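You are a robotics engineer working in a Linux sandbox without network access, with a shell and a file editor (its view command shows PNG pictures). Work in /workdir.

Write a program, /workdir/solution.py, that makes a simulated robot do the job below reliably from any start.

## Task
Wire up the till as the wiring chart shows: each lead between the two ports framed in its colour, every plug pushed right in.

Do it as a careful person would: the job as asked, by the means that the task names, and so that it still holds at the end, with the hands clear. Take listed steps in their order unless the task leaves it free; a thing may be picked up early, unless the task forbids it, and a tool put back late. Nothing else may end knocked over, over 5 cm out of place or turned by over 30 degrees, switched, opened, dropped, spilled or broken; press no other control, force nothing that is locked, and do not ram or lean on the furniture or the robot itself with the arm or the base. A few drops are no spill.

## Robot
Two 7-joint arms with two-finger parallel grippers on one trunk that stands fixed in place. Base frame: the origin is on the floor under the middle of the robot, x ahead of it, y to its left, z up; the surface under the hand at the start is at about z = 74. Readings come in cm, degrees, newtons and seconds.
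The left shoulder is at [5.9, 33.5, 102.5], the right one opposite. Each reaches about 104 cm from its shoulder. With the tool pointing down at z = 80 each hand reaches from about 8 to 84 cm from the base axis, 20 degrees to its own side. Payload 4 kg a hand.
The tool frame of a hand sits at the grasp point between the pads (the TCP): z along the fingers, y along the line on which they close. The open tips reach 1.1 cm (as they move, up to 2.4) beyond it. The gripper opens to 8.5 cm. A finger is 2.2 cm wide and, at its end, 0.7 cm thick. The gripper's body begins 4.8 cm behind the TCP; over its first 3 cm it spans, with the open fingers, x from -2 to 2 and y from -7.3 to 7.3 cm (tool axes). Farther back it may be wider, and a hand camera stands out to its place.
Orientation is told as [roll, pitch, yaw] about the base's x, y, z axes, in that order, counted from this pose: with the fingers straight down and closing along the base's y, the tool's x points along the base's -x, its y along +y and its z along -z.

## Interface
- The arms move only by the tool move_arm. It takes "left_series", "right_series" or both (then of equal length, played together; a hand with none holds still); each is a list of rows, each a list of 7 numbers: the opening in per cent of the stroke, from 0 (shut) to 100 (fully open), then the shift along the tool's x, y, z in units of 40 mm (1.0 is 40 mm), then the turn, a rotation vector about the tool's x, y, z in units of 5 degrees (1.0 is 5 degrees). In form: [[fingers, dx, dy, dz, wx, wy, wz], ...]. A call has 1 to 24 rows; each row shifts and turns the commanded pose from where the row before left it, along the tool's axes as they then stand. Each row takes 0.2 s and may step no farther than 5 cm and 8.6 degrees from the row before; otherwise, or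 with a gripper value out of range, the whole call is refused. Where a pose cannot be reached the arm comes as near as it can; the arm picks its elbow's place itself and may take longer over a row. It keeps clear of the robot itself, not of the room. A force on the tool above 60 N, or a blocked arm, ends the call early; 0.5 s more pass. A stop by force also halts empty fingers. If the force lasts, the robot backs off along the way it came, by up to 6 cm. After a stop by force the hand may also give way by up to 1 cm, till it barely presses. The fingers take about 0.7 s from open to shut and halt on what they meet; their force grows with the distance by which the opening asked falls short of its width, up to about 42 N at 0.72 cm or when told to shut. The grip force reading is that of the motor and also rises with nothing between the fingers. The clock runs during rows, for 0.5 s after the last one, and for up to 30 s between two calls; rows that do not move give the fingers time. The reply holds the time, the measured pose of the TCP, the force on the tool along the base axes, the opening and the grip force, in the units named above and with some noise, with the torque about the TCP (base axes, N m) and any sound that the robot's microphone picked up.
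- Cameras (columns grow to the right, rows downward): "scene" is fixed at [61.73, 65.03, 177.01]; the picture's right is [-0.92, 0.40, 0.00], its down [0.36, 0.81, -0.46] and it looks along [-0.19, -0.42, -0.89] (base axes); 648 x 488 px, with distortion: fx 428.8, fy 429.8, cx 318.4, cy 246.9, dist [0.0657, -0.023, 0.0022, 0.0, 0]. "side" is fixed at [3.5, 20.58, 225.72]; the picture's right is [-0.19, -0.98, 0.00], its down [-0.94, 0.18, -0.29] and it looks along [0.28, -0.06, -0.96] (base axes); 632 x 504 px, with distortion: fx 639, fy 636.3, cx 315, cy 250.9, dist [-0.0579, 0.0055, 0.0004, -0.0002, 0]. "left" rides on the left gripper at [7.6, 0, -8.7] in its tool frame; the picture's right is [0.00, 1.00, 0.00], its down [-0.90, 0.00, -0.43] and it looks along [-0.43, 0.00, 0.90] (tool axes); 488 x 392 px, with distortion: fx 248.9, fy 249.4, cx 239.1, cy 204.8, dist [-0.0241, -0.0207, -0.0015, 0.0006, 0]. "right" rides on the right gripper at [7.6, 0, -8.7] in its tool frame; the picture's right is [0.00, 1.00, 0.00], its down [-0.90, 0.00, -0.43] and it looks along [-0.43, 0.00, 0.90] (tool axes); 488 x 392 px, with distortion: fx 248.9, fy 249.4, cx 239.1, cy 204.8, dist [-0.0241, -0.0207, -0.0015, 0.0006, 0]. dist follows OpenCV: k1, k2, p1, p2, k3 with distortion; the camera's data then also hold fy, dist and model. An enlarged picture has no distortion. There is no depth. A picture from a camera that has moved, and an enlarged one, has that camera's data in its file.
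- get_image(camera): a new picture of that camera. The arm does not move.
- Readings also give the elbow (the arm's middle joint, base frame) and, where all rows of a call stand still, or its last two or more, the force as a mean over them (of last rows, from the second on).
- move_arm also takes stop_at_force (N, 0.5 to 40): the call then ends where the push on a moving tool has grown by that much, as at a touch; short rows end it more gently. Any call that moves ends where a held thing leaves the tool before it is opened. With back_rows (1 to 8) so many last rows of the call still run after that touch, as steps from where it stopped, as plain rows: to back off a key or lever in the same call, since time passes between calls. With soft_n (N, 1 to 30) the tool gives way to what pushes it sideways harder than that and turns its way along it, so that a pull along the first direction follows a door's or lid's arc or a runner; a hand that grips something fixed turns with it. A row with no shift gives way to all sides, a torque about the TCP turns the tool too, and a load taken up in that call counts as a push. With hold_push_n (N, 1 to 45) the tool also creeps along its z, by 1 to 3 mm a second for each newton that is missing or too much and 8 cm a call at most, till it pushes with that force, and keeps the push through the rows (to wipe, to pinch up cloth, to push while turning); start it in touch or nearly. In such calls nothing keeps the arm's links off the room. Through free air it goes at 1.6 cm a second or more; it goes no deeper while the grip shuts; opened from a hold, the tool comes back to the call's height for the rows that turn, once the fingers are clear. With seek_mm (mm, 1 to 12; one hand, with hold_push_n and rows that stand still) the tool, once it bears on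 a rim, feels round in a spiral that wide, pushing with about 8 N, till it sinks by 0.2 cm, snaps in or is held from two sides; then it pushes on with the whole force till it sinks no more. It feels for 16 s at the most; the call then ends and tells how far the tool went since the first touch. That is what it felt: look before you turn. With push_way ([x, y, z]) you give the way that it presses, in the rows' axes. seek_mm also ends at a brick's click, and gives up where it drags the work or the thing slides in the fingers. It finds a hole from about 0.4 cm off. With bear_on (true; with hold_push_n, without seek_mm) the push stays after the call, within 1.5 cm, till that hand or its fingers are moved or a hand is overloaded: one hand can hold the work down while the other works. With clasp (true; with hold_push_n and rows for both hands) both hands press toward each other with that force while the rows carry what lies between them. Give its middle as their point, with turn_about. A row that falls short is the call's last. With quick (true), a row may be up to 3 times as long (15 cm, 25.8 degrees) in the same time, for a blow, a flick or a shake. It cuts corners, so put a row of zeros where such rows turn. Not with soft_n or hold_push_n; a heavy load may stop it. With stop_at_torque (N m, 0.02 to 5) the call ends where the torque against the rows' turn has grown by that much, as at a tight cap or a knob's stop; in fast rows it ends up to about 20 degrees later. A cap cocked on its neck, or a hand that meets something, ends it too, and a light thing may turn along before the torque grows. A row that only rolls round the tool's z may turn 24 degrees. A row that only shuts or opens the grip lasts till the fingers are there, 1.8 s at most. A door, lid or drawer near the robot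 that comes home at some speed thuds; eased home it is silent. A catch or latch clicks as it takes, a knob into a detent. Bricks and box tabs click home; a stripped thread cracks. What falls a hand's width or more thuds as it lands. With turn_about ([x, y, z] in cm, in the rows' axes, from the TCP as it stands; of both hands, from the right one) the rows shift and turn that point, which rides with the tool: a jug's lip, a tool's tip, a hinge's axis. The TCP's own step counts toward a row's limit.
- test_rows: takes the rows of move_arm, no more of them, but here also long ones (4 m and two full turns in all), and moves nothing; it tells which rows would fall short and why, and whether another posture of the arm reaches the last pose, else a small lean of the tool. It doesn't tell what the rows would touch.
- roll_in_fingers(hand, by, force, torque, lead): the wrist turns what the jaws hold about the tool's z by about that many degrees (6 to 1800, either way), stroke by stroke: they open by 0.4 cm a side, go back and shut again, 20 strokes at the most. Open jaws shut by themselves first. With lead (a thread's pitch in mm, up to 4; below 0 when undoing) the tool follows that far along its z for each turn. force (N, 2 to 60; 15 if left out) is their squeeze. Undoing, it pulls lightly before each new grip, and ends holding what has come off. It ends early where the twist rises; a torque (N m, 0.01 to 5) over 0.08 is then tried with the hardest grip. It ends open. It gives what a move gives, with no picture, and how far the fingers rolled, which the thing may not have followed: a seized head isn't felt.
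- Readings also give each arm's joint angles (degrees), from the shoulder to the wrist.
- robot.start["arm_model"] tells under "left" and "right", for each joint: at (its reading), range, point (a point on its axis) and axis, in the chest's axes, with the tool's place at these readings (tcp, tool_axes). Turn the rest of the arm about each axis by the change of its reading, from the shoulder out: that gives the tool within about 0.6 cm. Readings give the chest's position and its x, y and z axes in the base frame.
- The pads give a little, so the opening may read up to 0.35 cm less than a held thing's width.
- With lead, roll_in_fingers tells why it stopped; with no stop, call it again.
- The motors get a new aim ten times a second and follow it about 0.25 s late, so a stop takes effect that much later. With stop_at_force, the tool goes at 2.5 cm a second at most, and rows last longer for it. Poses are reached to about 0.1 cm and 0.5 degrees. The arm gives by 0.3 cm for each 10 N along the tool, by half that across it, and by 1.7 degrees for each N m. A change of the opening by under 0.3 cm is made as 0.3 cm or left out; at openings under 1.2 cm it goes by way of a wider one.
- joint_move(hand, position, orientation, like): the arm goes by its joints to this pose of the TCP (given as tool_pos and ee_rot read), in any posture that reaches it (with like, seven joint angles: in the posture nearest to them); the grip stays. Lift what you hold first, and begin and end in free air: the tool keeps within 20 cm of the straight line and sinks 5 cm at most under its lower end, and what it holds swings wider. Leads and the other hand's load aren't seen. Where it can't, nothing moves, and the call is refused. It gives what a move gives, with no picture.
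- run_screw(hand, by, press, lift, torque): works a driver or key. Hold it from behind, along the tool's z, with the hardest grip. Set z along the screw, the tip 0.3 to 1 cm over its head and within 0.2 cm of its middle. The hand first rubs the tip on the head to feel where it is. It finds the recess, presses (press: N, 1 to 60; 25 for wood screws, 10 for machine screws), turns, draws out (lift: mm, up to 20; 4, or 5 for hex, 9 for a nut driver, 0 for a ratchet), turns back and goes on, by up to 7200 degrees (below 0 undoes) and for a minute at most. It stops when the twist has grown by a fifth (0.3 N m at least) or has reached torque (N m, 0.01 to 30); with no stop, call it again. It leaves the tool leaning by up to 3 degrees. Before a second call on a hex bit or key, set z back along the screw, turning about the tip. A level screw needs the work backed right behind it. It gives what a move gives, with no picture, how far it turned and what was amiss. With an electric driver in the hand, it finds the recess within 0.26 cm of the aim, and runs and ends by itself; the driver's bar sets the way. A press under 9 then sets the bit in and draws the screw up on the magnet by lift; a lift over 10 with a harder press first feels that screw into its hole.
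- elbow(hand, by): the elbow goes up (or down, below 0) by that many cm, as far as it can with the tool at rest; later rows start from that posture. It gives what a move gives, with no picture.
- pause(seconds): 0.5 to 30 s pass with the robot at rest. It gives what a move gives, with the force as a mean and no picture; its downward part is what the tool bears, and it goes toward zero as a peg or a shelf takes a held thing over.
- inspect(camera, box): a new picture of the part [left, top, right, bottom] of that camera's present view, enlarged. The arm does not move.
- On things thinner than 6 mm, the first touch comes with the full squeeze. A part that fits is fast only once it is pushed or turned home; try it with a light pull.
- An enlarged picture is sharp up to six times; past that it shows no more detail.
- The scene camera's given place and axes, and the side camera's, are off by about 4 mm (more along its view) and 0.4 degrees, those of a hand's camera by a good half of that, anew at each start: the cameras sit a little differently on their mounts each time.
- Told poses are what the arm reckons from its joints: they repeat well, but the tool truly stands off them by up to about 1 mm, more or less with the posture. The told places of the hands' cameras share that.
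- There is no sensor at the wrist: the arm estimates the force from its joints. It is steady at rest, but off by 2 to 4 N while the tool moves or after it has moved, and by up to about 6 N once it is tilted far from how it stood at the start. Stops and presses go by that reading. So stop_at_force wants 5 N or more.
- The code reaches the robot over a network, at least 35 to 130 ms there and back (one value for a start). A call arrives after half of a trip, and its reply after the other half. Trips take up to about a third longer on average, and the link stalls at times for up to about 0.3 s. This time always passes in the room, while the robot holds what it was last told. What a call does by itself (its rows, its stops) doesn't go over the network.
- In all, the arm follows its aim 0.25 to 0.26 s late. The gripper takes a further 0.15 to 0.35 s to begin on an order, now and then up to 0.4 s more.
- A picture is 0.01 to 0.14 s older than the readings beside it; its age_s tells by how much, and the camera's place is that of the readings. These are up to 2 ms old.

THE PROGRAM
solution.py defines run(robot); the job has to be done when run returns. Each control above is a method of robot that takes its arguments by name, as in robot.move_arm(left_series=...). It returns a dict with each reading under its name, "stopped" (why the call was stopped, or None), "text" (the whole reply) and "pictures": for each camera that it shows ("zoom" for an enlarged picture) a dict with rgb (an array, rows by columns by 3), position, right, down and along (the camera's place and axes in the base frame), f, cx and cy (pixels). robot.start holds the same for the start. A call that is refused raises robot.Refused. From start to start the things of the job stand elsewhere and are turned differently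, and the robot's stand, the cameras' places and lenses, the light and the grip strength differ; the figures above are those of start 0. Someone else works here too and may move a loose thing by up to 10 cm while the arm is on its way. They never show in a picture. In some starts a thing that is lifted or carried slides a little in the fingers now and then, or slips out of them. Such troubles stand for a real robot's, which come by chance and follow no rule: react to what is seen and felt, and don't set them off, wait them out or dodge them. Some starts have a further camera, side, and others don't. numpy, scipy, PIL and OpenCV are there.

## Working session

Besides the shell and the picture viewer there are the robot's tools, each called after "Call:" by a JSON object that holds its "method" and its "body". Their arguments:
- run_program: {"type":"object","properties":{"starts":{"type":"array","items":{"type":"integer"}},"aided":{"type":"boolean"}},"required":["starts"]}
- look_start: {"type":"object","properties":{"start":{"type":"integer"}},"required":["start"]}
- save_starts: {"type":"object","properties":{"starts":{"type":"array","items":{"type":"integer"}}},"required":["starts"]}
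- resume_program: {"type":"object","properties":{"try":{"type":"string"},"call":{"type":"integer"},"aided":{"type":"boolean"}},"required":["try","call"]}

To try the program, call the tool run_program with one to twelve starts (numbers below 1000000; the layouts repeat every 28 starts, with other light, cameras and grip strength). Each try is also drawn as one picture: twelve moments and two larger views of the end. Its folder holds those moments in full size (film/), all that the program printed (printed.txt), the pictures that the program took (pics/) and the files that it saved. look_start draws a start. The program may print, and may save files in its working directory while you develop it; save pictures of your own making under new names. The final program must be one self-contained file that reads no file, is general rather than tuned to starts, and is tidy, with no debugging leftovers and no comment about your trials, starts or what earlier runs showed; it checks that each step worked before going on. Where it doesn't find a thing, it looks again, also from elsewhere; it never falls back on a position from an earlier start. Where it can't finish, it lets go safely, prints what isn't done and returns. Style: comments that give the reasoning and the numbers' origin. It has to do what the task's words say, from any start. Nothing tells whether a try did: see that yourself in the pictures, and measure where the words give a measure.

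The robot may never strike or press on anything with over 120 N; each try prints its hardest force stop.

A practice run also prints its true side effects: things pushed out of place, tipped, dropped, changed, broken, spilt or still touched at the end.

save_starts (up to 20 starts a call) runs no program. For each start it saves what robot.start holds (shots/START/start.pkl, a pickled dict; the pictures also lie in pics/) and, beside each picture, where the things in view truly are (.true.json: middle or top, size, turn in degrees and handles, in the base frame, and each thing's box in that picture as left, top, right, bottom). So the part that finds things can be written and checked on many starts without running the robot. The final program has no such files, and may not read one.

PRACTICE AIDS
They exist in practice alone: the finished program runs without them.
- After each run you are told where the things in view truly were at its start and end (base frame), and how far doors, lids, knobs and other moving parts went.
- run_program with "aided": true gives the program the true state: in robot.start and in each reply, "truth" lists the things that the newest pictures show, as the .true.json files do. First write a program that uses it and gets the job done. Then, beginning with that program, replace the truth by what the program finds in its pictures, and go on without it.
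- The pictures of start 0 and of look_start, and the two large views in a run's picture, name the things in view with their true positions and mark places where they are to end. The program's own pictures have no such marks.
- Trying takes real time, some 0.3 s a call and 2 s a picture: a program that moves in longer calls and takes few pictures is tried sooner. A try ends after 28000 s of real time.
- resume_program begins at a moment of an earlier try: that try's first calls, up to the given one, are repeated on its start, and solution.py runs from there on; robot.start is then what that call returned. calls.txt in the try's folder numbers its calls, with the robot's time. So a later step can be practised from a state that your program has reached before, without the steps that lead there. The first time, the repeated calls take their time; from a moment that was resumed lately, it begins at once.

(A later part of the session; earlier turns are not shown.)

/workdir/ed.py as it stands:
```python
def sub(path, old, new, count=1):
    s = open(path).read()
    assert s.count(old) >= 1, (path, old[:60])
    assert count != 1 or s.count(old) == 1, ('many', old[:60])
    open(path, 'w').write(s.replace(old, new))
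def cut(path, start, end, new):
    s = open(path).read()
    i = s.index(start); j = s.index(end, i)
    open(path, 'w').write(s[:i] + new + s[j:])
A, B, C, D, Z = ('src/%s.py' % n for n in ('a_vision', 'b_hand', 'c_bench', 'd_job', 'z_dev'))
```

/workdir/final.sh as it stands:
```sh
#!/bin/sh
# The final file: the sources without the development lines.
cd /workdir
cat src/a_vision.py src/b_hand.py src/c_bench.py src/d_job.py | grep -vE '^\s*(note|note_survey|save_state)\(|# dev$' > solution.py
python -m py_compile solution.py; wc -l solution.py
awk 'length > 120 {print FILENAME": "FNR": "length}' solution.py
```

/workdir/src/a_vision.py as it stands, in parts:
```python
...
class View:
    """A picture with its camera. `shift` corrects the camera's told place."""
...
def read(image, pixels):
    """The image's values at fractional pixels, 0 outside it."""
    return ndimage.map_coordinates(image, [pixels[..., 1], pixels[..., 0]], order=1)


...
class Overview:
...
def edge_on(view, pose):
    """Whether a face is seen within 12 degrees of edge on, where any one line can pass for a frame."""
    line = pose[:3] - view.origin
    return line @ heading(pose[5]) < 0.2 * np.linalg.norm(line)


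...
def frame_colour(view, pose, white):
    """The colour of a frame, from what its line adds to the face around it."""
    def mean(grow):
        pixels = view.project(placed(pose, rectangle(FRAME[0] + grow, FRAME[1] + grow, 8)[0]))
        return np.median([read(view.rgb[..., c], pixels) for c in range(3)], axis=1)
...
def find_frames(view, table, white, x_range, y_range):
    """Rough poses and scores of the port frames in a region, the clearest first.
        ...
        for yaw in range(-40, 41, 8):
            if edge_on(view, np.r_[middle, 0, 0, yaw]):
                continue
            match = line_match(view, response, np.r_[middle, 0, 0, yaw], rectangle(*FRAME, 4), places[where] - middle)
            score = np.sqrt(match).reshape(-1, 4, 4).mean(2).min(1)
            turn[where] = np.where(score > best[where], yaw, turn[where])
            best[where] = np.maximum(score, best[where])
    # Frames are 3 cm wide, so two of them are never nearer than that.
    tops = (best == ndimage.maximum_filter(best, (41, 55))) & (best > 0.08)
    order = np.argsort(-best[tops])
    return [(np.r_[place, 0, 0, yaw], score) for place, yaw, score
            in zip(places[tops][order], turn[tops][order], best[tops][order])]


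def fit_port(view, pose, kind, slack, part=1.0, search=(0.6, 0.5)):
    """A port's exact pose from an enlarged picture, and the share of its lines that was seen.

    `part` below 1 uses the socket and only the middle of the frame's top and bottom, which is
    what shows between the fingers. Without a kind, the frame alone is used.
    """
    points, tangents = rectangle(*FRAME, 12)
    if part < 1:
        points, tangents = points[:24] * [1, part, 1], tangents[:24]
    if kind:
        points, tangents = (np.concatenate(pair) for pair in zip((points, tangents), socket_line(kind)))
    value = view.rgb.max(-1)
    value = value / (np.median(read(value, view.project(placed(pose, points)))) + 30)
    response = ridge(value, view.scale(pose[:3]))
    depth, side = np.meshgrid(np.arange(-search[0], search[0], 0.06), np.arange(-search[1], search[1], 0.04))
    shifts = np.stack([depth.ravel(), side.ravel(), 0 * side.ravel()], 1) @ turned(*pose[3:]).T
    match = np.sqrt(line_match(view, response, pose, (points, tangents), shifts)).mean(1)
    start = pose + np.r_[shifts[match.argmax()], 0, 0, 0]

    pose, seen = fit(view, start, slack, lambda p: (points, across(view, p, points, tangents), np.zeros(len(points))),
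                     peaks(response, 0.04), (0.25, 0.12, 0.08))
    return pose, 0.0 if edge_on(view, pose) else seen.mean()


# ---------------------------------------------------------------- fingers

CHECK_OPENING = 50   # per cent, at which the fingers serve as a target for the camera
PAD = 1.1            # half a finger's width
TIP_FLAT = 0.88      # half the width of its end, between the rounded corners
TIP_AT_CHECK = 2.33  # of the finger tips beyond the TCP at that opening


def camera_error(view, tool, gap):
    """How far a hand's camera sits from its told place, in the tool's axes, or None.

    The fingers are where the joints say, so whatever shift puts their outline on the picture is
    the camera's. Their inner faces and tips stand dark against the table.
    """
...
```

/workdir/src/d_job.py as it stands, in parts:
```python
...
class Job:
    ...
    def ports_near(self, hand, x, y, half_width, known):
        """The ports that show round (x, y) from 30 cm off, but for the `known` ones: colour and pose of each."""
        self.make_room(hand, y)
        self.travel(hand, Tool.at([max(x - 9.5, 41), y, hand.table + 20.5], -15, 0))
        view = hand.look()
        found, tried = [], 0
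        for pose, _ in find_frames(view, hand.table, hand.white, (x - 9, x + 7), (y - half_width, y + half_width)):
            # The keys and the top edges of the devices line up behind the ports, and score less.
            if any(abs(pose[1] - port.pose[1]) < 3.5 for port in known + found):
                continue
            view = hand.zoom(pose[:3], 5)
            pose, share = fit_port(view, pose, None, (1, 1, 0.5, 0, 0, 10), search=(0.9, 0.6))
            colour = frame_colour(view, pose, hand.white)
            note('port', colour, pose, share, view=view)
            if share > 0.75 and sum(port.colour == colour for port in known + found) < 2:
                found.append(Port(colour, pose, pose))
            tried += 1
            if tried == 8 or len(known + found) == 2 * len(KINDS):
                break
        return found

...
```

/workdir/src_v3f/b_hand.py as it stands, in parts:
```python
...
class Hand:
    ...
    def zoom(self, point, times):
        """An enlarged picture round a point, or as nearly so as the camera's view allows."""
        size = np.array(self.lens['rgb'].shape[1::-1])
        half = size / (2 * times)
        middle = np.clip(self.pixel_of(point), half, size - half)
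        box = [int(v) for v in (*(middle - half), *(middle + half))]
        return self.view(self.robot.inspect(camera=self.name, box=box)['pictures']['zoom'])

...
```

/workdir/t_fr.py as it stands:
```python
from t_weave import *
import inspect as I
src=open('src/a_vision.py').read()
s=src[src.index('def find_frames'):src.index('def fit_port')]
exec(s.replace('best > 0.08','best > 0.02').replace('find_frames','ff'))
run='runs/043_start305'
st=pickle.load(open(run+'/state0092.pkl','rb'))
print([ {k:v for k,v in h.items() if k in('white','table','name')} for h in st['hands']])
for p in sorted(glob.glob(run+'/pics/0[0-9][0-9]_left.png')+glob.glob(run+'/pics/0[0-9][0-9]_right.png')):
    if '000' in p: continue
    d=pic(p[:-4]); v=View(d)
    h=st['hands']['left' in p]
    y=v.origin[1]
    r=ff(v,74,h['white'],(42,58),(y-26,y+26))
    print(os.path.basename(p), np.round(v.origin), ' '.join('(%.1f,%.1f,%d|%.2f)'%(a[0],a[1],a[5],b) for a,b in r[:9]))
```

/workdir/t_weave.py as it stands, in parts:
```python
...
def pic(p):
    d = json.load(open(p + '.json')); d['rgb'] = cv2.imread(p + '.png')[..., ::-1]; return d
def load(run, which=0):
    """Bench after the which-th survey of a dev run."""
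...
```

```bash
cd /workdir; sed -i "s/h=\[h for h in st\['hands'\] if h\['name'\] in p\]\[0\]/h=st['hands']['left' in p]/" t_fr.py; python t_fr.py
```

```text
[{'table': np.float64(73.97095334868573), 'white': array([145., 132., 113.], dtype=float32)}, {'table': np.float64(73.88523003316708), 'white': array([165., 142., 117.], dtype=float32)}]
015_right.png [ 33. -26. 101.] (50.4,-11.0,0|0.29) (51.0,-39.9,0|0.24) (50.5,-5.5,0|0.12) (51.0,-20.5,0|0.10) (50.5,-0.2,0|0.08) (53.4,-31.6,16|0.06) (53.2,-27.5,16|0.06)
021_left.png [ 33.  22. 101.] (49.0,36.2,8|0.29) (50.8,11.3,0|0.27) (50.7,6.0,0|0.11) (51.1,0.7,24|0.09) (56.4,30.1,-8|0.06) (50.1,22.6,40|0.06) (54.7,25.4,-16|0.06) (57.4,13.9,-32|0.05) (53.2,17.2,32|0.04)
028_right.png [ 33. -12. 101.] (50.4,-11.0,0|0.34) (51.0,11.0,0|0.25) (50.8,5.5,0|0.14) (50.5,-5.5,0|0.14) (54.9,-21.4,40|0.08) (51.0,-30.2,0|0.08) (50.7,0.0,0|0.08) (50.8,-38.0,16|0.05)
036_left.png [ 33.   8. 101.] (50.4,-10.7,0|0.24) (50.8,11.1,-8|0.21) (50.4,-5.1,0|0.15) (50.7,5.7,-8|0.11) (50.5,0.3,0|0.10) (50.5,22.7,-32|0.08) (54.4,31.5,-16|0.05) (57.0,-11.1,32|0.04) (54.7,21.3,24|0.04)
041_right.png [ 33. -40. 101.] (51.1,-40.2,0|0.33) (53.4,-32.0,-16|0.10) (54.4,-17.5,40|0.08) (51.7,-20.9,-24|0.07) (55.2,-35.5,0|0.04)
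045_left.png [ 33.  36. 101.] (49.0,36.4,8|0.27) (50.8,11.3,0|0.26) (50.2,23.2,-24|0.08) (57.3,25.2,-40|0.05) (55.5,37.2,16|0.05) (49.8,28.3,-8|0.05) (56.1,10.6,-40|0.04) (55.9,40.5,-32|0.04) (57.4,21.4,-32|0.04)
048_right.png [ 40. -26. 101.] (51.1,-40.1,0|0.18) (52.5,-17.7,8|0.10) (51.0,-30.3,0|0.07) (52.2,-8.8,32|0.06) (52.5,-1.1,-16|0.06) (50.5,-13.0,-24|0.05) (56.8,-35.3,-16|0.05) (56.2,-29.4,-16|0.04) (57.3,-23.2,-40|0.03)
052_left.png [ 40.  22. 101.] (49.2,36.3,8|0.18) (51.0,11.2,0|0.17) (50.1,20.5,-16|0.06) (52.8,24.1,16|0.05) (52.3,0.4,0|0.05) (53.7,32.4,16|0.05) (56.5,29.3,-8|0.05) (57.1,9.2,-16|0.04) (55.9,2.6,0|0.04)
055_right.png [ 31. -26. 101.] (50.4,-11.1,0|0.22) (51.1,-40.1,0|0.20) (50.5,-5.6,0|0.17) (51.0,-20.6,0|0.09) (55.0,-18.1,-40|0.08) (50.7,-0.1,0|0.08) (52.0,-30.6,0|0.07) (53.5,-34.0,-24|0.07) (53.1,-25.9,16|0.06)
060_left.png [ 31.  22. 101.] (49.0,36.2,8|0.24) (50.8,11.2,0|0.21) (51.3,5.6,-32|0.09) (49.9,23.1,-32|0.08) (50.5,0.5,0|0.07) (57.0,28.3,16|0.06) (51.9,-3.5,-32|0.06) (57.0,31.2,32|0.05) (53.1,18.5,-16|0.05)
063_right.png [ 40. -12. 101.] (50.4,-11.0,0|0.27) (52.3,2.7,-8|0.10) (51.4,-20.6,-24|0.08) (51.7,-7.3,16|0.08) (52.5,11.5,0|0.07) (51.9,-1.5,-16|0.07) (51.0,-30.3,0|0.06) (52.6,8.2,8|0.06) (53.1,-35.1,-32|0.05)
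069_left.png [ 40.   8. 101.] (51.0,11.1,0|0.21) (50.4,-10.5,0|0.16) (50.5,-5.2,0|0.15) (52.2,-0.1,0|0.10) (51.4,5.2,0|0.09) (50.5,23.6,8|0.07) (54.1,22.5,32|0.06) (54.6,30.7,24|0.05) (56.2,-1.3,-24|0.05)
075_right.png [ 32. -12. 101.] (50.4,-11.0,-8|0.33) (51.0,11.0,0|0.27) (50.5,-5.5,0|0.16) (50.8,5.5,0|0.15) (51.0,-30.2,0|0.13) (53.2,-1.2,-8|0.11) (53.1,-20.2,40|0.10) (50.5,-37.5,24|0.06) (57.9,-30.3,0|0.05)
081_left.png [ 31.   8. 101.] (50.2,-10.6,0|0.26) (50.8,11.1,-8|0.23) (50.4,-5.2,0|0.18) (50.5,0.3,0|0.14) (50.7,5.7,0|0.13) (49.6,22.9,0|0.07) (55.2,28.0,-8|0.05) (57.7,32.0,24|0.05) (57.7,-12.0,-32|0.05)
084_right.png [ 40. -40. 101.] (51.1,-40.1,0|0.26) (52.8,-15.1,-8|0.07) (52.8,-26.9,24|0.06) (52.3,-31.5,-32|0.06) (57.1,-37.9,24|0.04) (57.4,-41.8,-24|0.04)
088_left.png [ 40.  36. 101.] (50.5,36.0,8|0.14) (50.7,13.8,16|0.06) (50.1,24.2,-40|0.05) (56.4,12.7,-32|0.05) (51.3,21.2,0|0.05) (57.6,31.2,8|0.04) (52.5,30.4,16|0.04)
091_right.png [ 31. -40. 101.] (51.1,-40.1,0|0.23) (52.2,-20.2,-8|0.10) (51.1,-30.5,8|0.07) (54.0,-27.2,-32|0.05) (57.7,-38.2,8|0.04)
094_left.png [ 31.  36. 101.] (49.0,36.4,8|0.31) (50.8,11.3,0|0.27) (50.4,23.2,-40|0.08) (57.3,12.6,-32|0.04) (53.7,28.4,0|0.04)
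```

```bash
cd /workdir; cat > t_fr2.py <<'E'
from t_weave import *
import time
def one(run):
    out=[]
    try:
        calls = [int(l.split()[0]) for l in open(run + '/calls.txt') if l.split()[-1] == 'inspect']
        zs = sorted(glob.glob(run + '/pics/*_zoom.png'), key=lambda p: int(os.path.basename(p).split('_')[0]))
        st=pickle.load(open(sorted(glob.glob(run+'/state*.pkl'))[0],'rb'))
    except Exception as e: return []
    for l in open(run+'/log.txt'):
        if '] table' in l: break
        m=re.match(r'\[(\d+)\] port (\w+) \[(.*)\] ([\d.]+)',l)
        if not m: continue
        call=int(m[1]); pose=np.array(m[3].split(),float); share=float(m[4])
        z=[p for c,p in zip(calls,zs) if c<=call][-1]
        v=View(pic(z[:-4]))
        white=st['hands'][int(v.origin[1]>0)]['white']
        # middle of the picture on the ports' level
        ray=v.axes.T@np.r_[(np.array(v.rgb.shape[1::-1])/2-v.centre)/v.focal,1]
        c=v.origin+ray*(78-v.origin[2])/ray[2]
        t=time.time()
        r=find_frames(v,74,white,(c[0]-3,c[0]+3),(c[1]-2.5,c[1]+2.5))
        if r:
            p2,s2=fit_port(v,r[0][0],None,(1,1,0.5,0,0,10),search=(0.9,0.6)); col=frame_colour(v,p2,white)
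        else: p2,s2,col=np.zeros(6),0,'-'
        out.append((run[5:],call,m[2],pose,share,col,p2,s2,r[0][1] if r else 0,time.time()-t))
    return out
runs=sorted(glob.glob('runs/04[023]_start*'))
with Pool(6) as P: R=sum(P.map(one,runs),[])
n=0
for run,call,c,p,s,c2,p2,s2,sc,t in R:
    if s>0.75 and s2>0.75 and c==c2 and np.abs(p[:2]-p2[:2]).max()<0.7: n+=1; continue
    print(run,call,c,np.round(p[[0,1,5]],1),s,'->',c2,np.round(p2[[0,1,5]],1),'%.2f score %.2f'%(s2,sc))
print(n,len(R),'min score good',min(r[8] for r in R if r[7]>0.75),'time',np.mean([r[9] for r in R]))
E
python t_fr2.py
```

```text
040_start202 17 white [ 51.2 -45.1  -4. ] 1.0 -> white [ 51.9 -44.9  25.9] 0.40 score 0.18
040_start203 18 white [ 61.3 -45.   -2.4] 1.0 -> white [ 62.2 -46.1 -24.6] 0.38 score 0.15
040_start203 23 white [62.5 -1.  -8.6] 0.29 -> white [63.1 -0.9 -0.5] 0.42 score 0.24
040_start203 30 blue [ 61.1  18.7 -34.8] 0.46 -> blue [60.2 19.3 -2.5] 1.00 score 0.45
040_start206 19 blue [65.5 -4.4  2.7] 1.0 -> blue [65.6 -4.1 -7.9] 0.52 score 0.20
040_start206 20 white [ 67.4  -9.3 -27.8] 0.29 -> white [68.5 -9.8  2.2] 0.50 score 0.22
040_start206 21 yellow [ 65.3   0.6 -10.6] 0.4 -> blue [66.8 -2.6 -0.7] 0.48 score 0.18
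040_start210 19 white [71.3 -1.5 -5.8] 0.29 -> blue [68.9  0.7  4.7] 1.00 score 0.22
040_start210 26 yellow [68.8  6.3  4.5] 1.0 -> yellow [69.   6.6 24.1] 0.48 score 0.22
040_start210 27 white [70.3 -0.1  0.8] 0.38 -> blue [70.9 -0.8  6.1] 0.44 score 0.18
042_start213 17 white [ 63.4 -19.8  -9.5] 0.38 -> green [ 60.7 -20.4   0. ] 1.00 score 0.26
042_start213 30 green [ 62.4 -20.2  34.3] 0.46 -> green [ 60.8 -20.3  -0.2] 1.00 score 0.39
042_start213 39 white [ 64.7 -17.   37.2] 0.25 -> white [ 63.7 -17.5  46.3] 0.23 score 0.12
042_start213 58 white [ 63.4 -21.2  28.3] 0.19 -> green [ 60.8 -20.3  -0.3] 1.00 score 0.28
042_start215 15 white [ 50.  -44.5  -2.8] 1.0 -> white [ 50.3 -46.5  24.5] 0.35 score 0.14
042_start215 20 white [53.8  0.3 38.1] 0.21 -> blue [51.3  0.2 -0. ] 1.00 score 0.35
042_start215 21 red [ 58.6 -22.7 -20.1] 0.06 -> - [0. 0. 0.] 0.00 score 0.00
042_start218 21 white [68.5 -1.2 -0.3] 0.46 -> yellow [66.   0.9 -0.3] 1.00 score 0.58
042_start220 18 white [ 62.1  -2.2 -15.1] 0.27 -> green [60.7 -3.4 -4.6] 0.33 score 0.19
042_start220 19 red [61.1 -8.8 -7.8] 0.46 -> red [61.2 -7.6 -7.8] 0.35 score 0.17
042_start220 26 blue [62.2 -0.5 -0. ] 0.46 -> blue [61.9 -0.7 -0.3] 0.46 score 0.17
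042_start223 23 yellow [59.9 42.7  3.7] 1.0 -> yellow [60.1 42.7 -8.6] 0.46 score 0.19
043_start225 21 white [56.  -1.8 31.3] 0.44 -> yellow [55.1 -0.  -1. ] 0.98 score 0.47
043_start234 21 white [66.5 -0.7 27.4] 0.33 -> yellow [65.6  1.2  2.3] 1.00 score 0.37
043_start262 25 yellow [65.2  1.5  2.8] 1.0 -> yellow [65.9  0.9  1.4] 0.58 score 0.28
043_start271 19 white [54.  -1.1 -8.5] 0.25 -> blue [51.4  0.6  0.2] 1.00 score 0.47
043_start271 27 white [53.2 -3.8 -1.1] 0.27 -> green [51.8 -4.5  0.5] 1.00 score 0.32
043_start271 31 white [53.8 -4.  -1.8] 0.42 -> green [51.4 -4.9 -0.1] 1.00 score 0.34
043_start305 27 green [ 52.4 -20.2  33.6] 0.46 -> green [ 51.  -20.5  -0.2] 1.00 score 0.42
043_start305 34 white [ 51.4 -14.3  14.4] 0.48 -> white [ 50.3 -11.8  -1.4] 0.33 score 0.12
043_start305 84 blue [ 50.6  23.  -37.1] 0.5 -> blue [ 50.5  23.2 -37.1] 0.50 score 0.20
352 383 min score good 0.1634952276945114 time 0.3067264096232681
```

```bash
cd /workdir; cat > t_fr3.py <<'E'
from t_weave import *
run='runs/043_start305'
calls = [int(l.split()[0]) for l in open(run + '/calls.txt') if l.split()[-1] == 'inspect']
zs = sorted(glob.glob(run + '/pics/*_zoom.png'), key=lambda p: int(os.path.basename(p).split('_')[0]))
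z=[p for c,p in zip(calls,zs) if c<=84][-1]; print(z)
v=View(pic(z[:-4])); st=pickle.load(open(run+'/state0092.pkl','rb')); white=st['hands'][1]['white']
print(v.origin, v.rgb.shape, v.focal)
print(find_frames(v,74,white,(46,54),(20,26)))
im=np.ascontiguousarray(np.clip(v.rgb[...,::-1]*1.6,0,255).astype(np.uint8))
for yaw in (-8,0,8):
  for x in (49.5,50,50.5):
    p,s=fit_port(v,np.array([x,23.2,78,0,0,yaw]),None,(1,1,0.5,0,0,10),search=(0.9,0.6)); print(x,yaw,np.round(p,2),s)
cv2.imwrite('view/a.png',np.hstack([im,cv2.resize(cv2.imread(run+'/n014.jpg'),im.shape[1::-1])]))
E
python t_fr3.py; grep -i printer runs/043_start305/*.txt | head -3
```

```text
runs/043_start305/pics/095_zoom.png
[ 31.4   36.01 100.96] (392, 488, 3) [1223.8 1223.8]
[(array([49.75, 23.4 , 78.  ,  0.  ,  0.  ,  0.  ]), np.float64(0.2635536193847656))]
49.5 -8 [49.81 23.35 78.01  0.    0.    2.83] 1.0
50 -8 [49.81 23.35 78.01  0.    0.    2.83] 1.0
50.5 -8 [49.81 23.35 78.01  0.    0.    2.83] 1.0
49.5 0 [49.8  23.35 78.02  0.    0.    2.87] 1.0
50 0 [49.8  23.35 78.02  0.    0.    2.87] 1.0
50.5 0 [49.8  23.35 78.02  0.    0.    2.86] 1.0
49.5 8 [49.8  23.36 78.03  0.    0.    2.9 ] 1.0
50 8 [49.8  23.36 78.03  0.    0.    2.9 ] 1.0
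50.5 8 [49.8  23.36 78.02  0.    0.    2.89] 1.0
```

View /workdir/view/a.png

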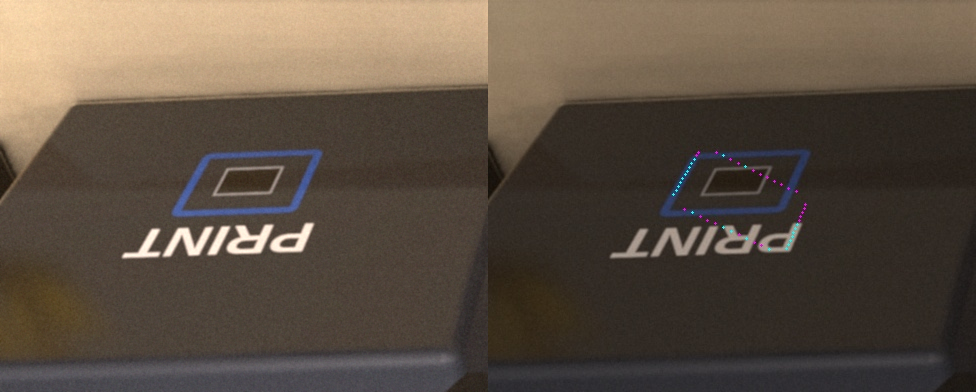

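```bash
cd /workdir; cp -r src src_v3g; python - <<'E'
from ed import *
sub(A,"(best > 0.08)","(best > 0.05)")
sub(A,'''    return pose, 0.0 if edge_on(view, pose) else seen.mean()

''','''    return pose, 0.0 if edge_on(view, pose) else seen.mean()


def frame_near(view, pose, table, white):
    """The frame that an enlarged picture shows near a rough pose, and the share of it that was seen.

    In the small picture a dark frame is faint, and the lettering beside it can skew the rough
    pose. So the fit also starts square to the row, and from what the enlarged picture itself offers.
    """
    x, y = pose[:2]
    offered = [other for other, _ in find_frames(view, table, white, (x - 3, x + 3), (y - 2.5, y + 2.5))]
    fits = [fit_port(view, start, None, (1, 1, 0.5, 0, 0, 10), search=(0.9, 0.6))
            for start in [pose, np.r_[pose[:5], 0.0]] + offered]
    return max(fits, key=lambda found: found[1])

''')
sub(D,'''        found, tried = [], 0
        for pose, _ in find_frames(view, hand.table, hand.white, (x - 9, x + 7), (y - half_width, y + half_width)):
            # The keys and the top edges of the devices line up behind the ports, and score less.
            if any(abs(pose[1] - port.pose[1]) < 3.5 for port in known + found):
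                continue
            view = hand.zoom(pose[:3], 5)
            pose, share = fit_port(view, pose, None, (1, 1, 0.5, 0, 0, 10), search=(0.9, 0.6))
''','''        found, tried = [], 0

        def is_new(pose):
            return all(abs(pose[1] - port.pose[1]) > 3.5 for port in known + found)

        for pose, _ in find_frames(view, hand.table, hand.white, (x - 9, x + 7), (y - half_width, y + half_width)):
            # The keys and the top edges of the devices line up behind the ports, and score less.
            if not is_new(pose):
                continue
            view = hand.zoom(pose[:3], 5)
            pose, share = frame_near(view, pose, hand.table, hand.white)
''')
sub(D,"if share > 0.75 and sum(port.colour == colour for port in known + found) < 2:","if share > 0.75 and is_new(pose) and sum(port.colour == colour for port in known + found) < 2:")
E
python - <<'E'
s=open('/workdir/t_fr2.py').read()
a=s.index("        r=find_frames(v,74"); b=s.index("        out.append")
s=s[:a]+"        r=[(0,0)]; p2,s2=frame_near(v,np.r_[c[:2],78,0,0,pose[5]],74,white); col=frame_colour(v,p2,white)\n"+s[b:]
s=s.replace("if s>0.75 and s2>0.75 and c==c2 and np.abs(p[:2]-p2[:2]).max()<0.7","if s>0.75 and s2>0.75 and c==c2 and np.abs(p[:2]-p2[:2]).max()<0.4")
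open('/workdir/t_fr2.py','w').write(s)
E
python t_fr2.py; grep -n "find_frames\|ports_near" src/*.py
```

```text
040_start201 23 yellow [61.4 16.   0. ] 1.0 -> yellow [61.8 15.9  0.2] 1.00 score 0.00
040_start201 24 blue [61.4 28.4  0. ] 1.0 -> blue [61.8 28.3 -0.1] 1.00 score 0.00
040_start203 23 white [62.5 -1.  -8.6] 0.29 -> green [62.5 -1.1  0.3] 0.42 score 0.00
040_start203 30 blue [ 61.1  18.7 -34.8] 0.46 -> blue [60.2 19.3 -2.5] 1.00 score 0.00
040_start206 20 white [ 67.4  -9.3 -27.8] 0.29 -> white [68.5 -9.8  2.2] 0.50 score 0.00
040_start206 21 yellow [ 65.3   0.6 -10.6] 0.4 -> green [65.3 -1.2  1.2] 0.50 score 0.00
040_start207 23 yellow [60.8 31.9 -5.6] 1.0 -> yellow [60.3 32.1 -5.6] 1.00 score 0.00
040_start207 24 yellow [60.1  6.5 -1.6] 1.0 -> yellow [59.6  6.7 -1.7] 1.00 score 0.00
040_start207 25 blue [59.9  1.1 -1.8] 1.0 -> blue [59.4  1.3 -1.9] 1.00 score 0.00
040_start207 26 blue [60.7 19.  -0.8] 1.0 -> blue [60.2 19.2 -0.8] 1.00 score 0.00
040_start210 19 white [71.3 -1.5 -5.8] 0.29 -> blue [68.9  0.7  4.7] 1.00 score 0.00
040_start210 27 white [70.3 -0.1  0.8] 0.38 -> blue [70.9 -0.8  6.1] 0.44 score 0.00
042_start213 14 white [ 61.3 -11.    0.1] 1.0 -> white [ 60.8 -10.9   0.3] 1.00 score 0.00
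042_start213 15 white [ 59.9 -39.8   0.6] 1.0 -> white [ 59.4 -39.7   0.4] 1.00 score 0.00
042_start213 16 red [ 61.3 -30.2  -0.2] 1.0 -> red [ 60.8 -30.1  -0.2] 1.00 score 0.00
042_start213 17 white [ 63.4 -19.8  -9.5] 0.38 -> green [ 60.7 -20.4   0. ] 1.00 score 0.00
042_start213 18 red [61.3 -5.6  0.1] 1.0 -> red [60.8 -5.4  0.3] 1.00 score 0.00
042_start213 26 blue [61.  24.1 -0.5] 1.0 -> blue [60.5 24.2 -0.4] 1.00 score 0.00
042_start213 30 green [ 62.4 -20.2  34.3] 0.46 -> green [ 60.8 -20.3  -0.2] 1.00 score 0.00
042_start213 39 white [ 64.7 -17.   37.2] 0.25 -> white [ 63.7 -17.5  46.3] 0.23 score 0.00
042_start213 58 white [ 63.4 -21.2  28.3] 0.19 -> green [ 60.8 -20.3  -0.3] 1.00 score 0.00
042_start213 83 green [ 61.2 -20.6   0.2] 1.0 -> green [ 60.7 -20.5   0.3] 1.00 score 0.00
042_start214 23 yellow [56.6 11.  -0.1] 1.0 -> yellow [57.1 11.3  0.1] 1.00 score 0.00
042_start214 24 yellow [55.  35.7  6.1] 1.0 -> yellow [55.4 35.9  5.9] 1.00 score 0.00
042_start214 25 blue [56.5  5.6 -0.2] 1.0 -> blue [57.   5.9 -0. ] 1.00 score 0.00
042_start214 26 blue [56.5 23.1  0.9] 1.0 -> blue [57.  23.3  0.8] 1.00 score 0.00
042_start215 20 white [53.8  0.3 38.1] 0.21 -> blue [51.3  0.2 -0. ] 1.00 score 0.00
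042_start215 21 red [ 58.6 -22.7 -20.1] 0.06 -> red [ 58.8 -22.9 -15.4] 0.08 score 0.00
042_start218 21 white [68.5 -1.2 -0.3] 0.46 -> yellow [66.   0.9 -0.3] 1.00 score 0.00
042_start220 18 white [ 62.1  -2.2 -15.1] 0.27 -> green [61.3 -2.5  1.2] 0.35 score 0.00
042_start220 19 red [61.1 -8.8 -7.8] 0.46 -> red [61.2 -8.6 -7.6] 0.46 score 0.00
042_start220 26 blue [62.2 -0.5 -0. ] 0.46 -> white [61.1 -1.  -5. ] 0.50 score 0.00
043_start225 21 white [56.  -1.8 31.3] 0.44 -> yellow [55.1 -0.  -1. ] 0.98 score 0.00
043_start234 21 white [66.5 -0.7 27.4] 0.33 -> yellow [65.6  1.2  2.3] 1.00 score 0.00
043_start271 19 white [54.  -1.1 -8.5] 0.25 -> blue [51.4  0.6  0.2] 1.00 score 0.00
043_start271 27 white [53.2 -3.8 -1.1] 0.27 -> green [51.8 -4.5  0.5] 1.00 score 0.00
043_start271 31 white [53.8 -4.  -1.8] 0.42 -> green [51.4 -4.9 -0.1] 1.00 score 0.00
043_start305 27 green [ 52.4 -20.2  33.6] 0.46 -> green [ 51.  -20.5  -0.2] 1.00 score 0.00
043_start305 28 green [51.1  0.1 -1.6] 1.0 -> green [50.7 -0.  -1.6] 1.00 score 0.00
043_start305 34 white [ 51.4 -14.3  14.4] 0.48 -> white [ 51.5 -14.4  14.2] 0.48 score 0.00
043_start305 50 green [ 51.4 -20.5   0. ] 1.0 -> green [ 51.  -20.6   0. ] 1.00 score 0.00
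043_start305 84 blue [ 50.6  23.  -37.1] 0.5 -> blue [49.8 23.4  2.9] 1.00 score 0.00
341 383 min score good 0 time 0.4994815684485373
src/a_vision.py:319:def find_frames(view, table, white, x_range, y_range):
src/a_vision.py:384:    offered = [other for other, _ in find_frames(view, table, white, (x - 3, x + 3), (y - 2.5, y + 2.5))]
src/d_job.py:101:    def ports_near(self, hand, x, y, half_width, known):
src/d_job.py:111:        for pose, _ in find_frames(view, hand.table, hand.white, (x - 9, x + 7), (y - half_width, y + half_width)):
src/d_job.py:133:                        bench.ports += self.ports_near(hand, bench.face + ahead, hand.side * out - 2, 26, bench.ports)
src/d_job.py:148:            near = self.ports_near(hand, *guess[:2], 13, [mate])
```

```bash
cd /workdir; sh final.sh; python undef.py | tail -1; grep -nE "note|dev\b|save_state|pickle|open\(|start [0-9]|trial" solution.py | head; python -m pyflakes solution.py 2>&1 | head
```

```text
1983 solution.py
unused globals ['run']
133:        def misses(trial):
134:            there = placed(trial, points)
1605:        """Take a plug from above, and note where it sits in the fingers."""
python3.13: No module named pyflakes
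```

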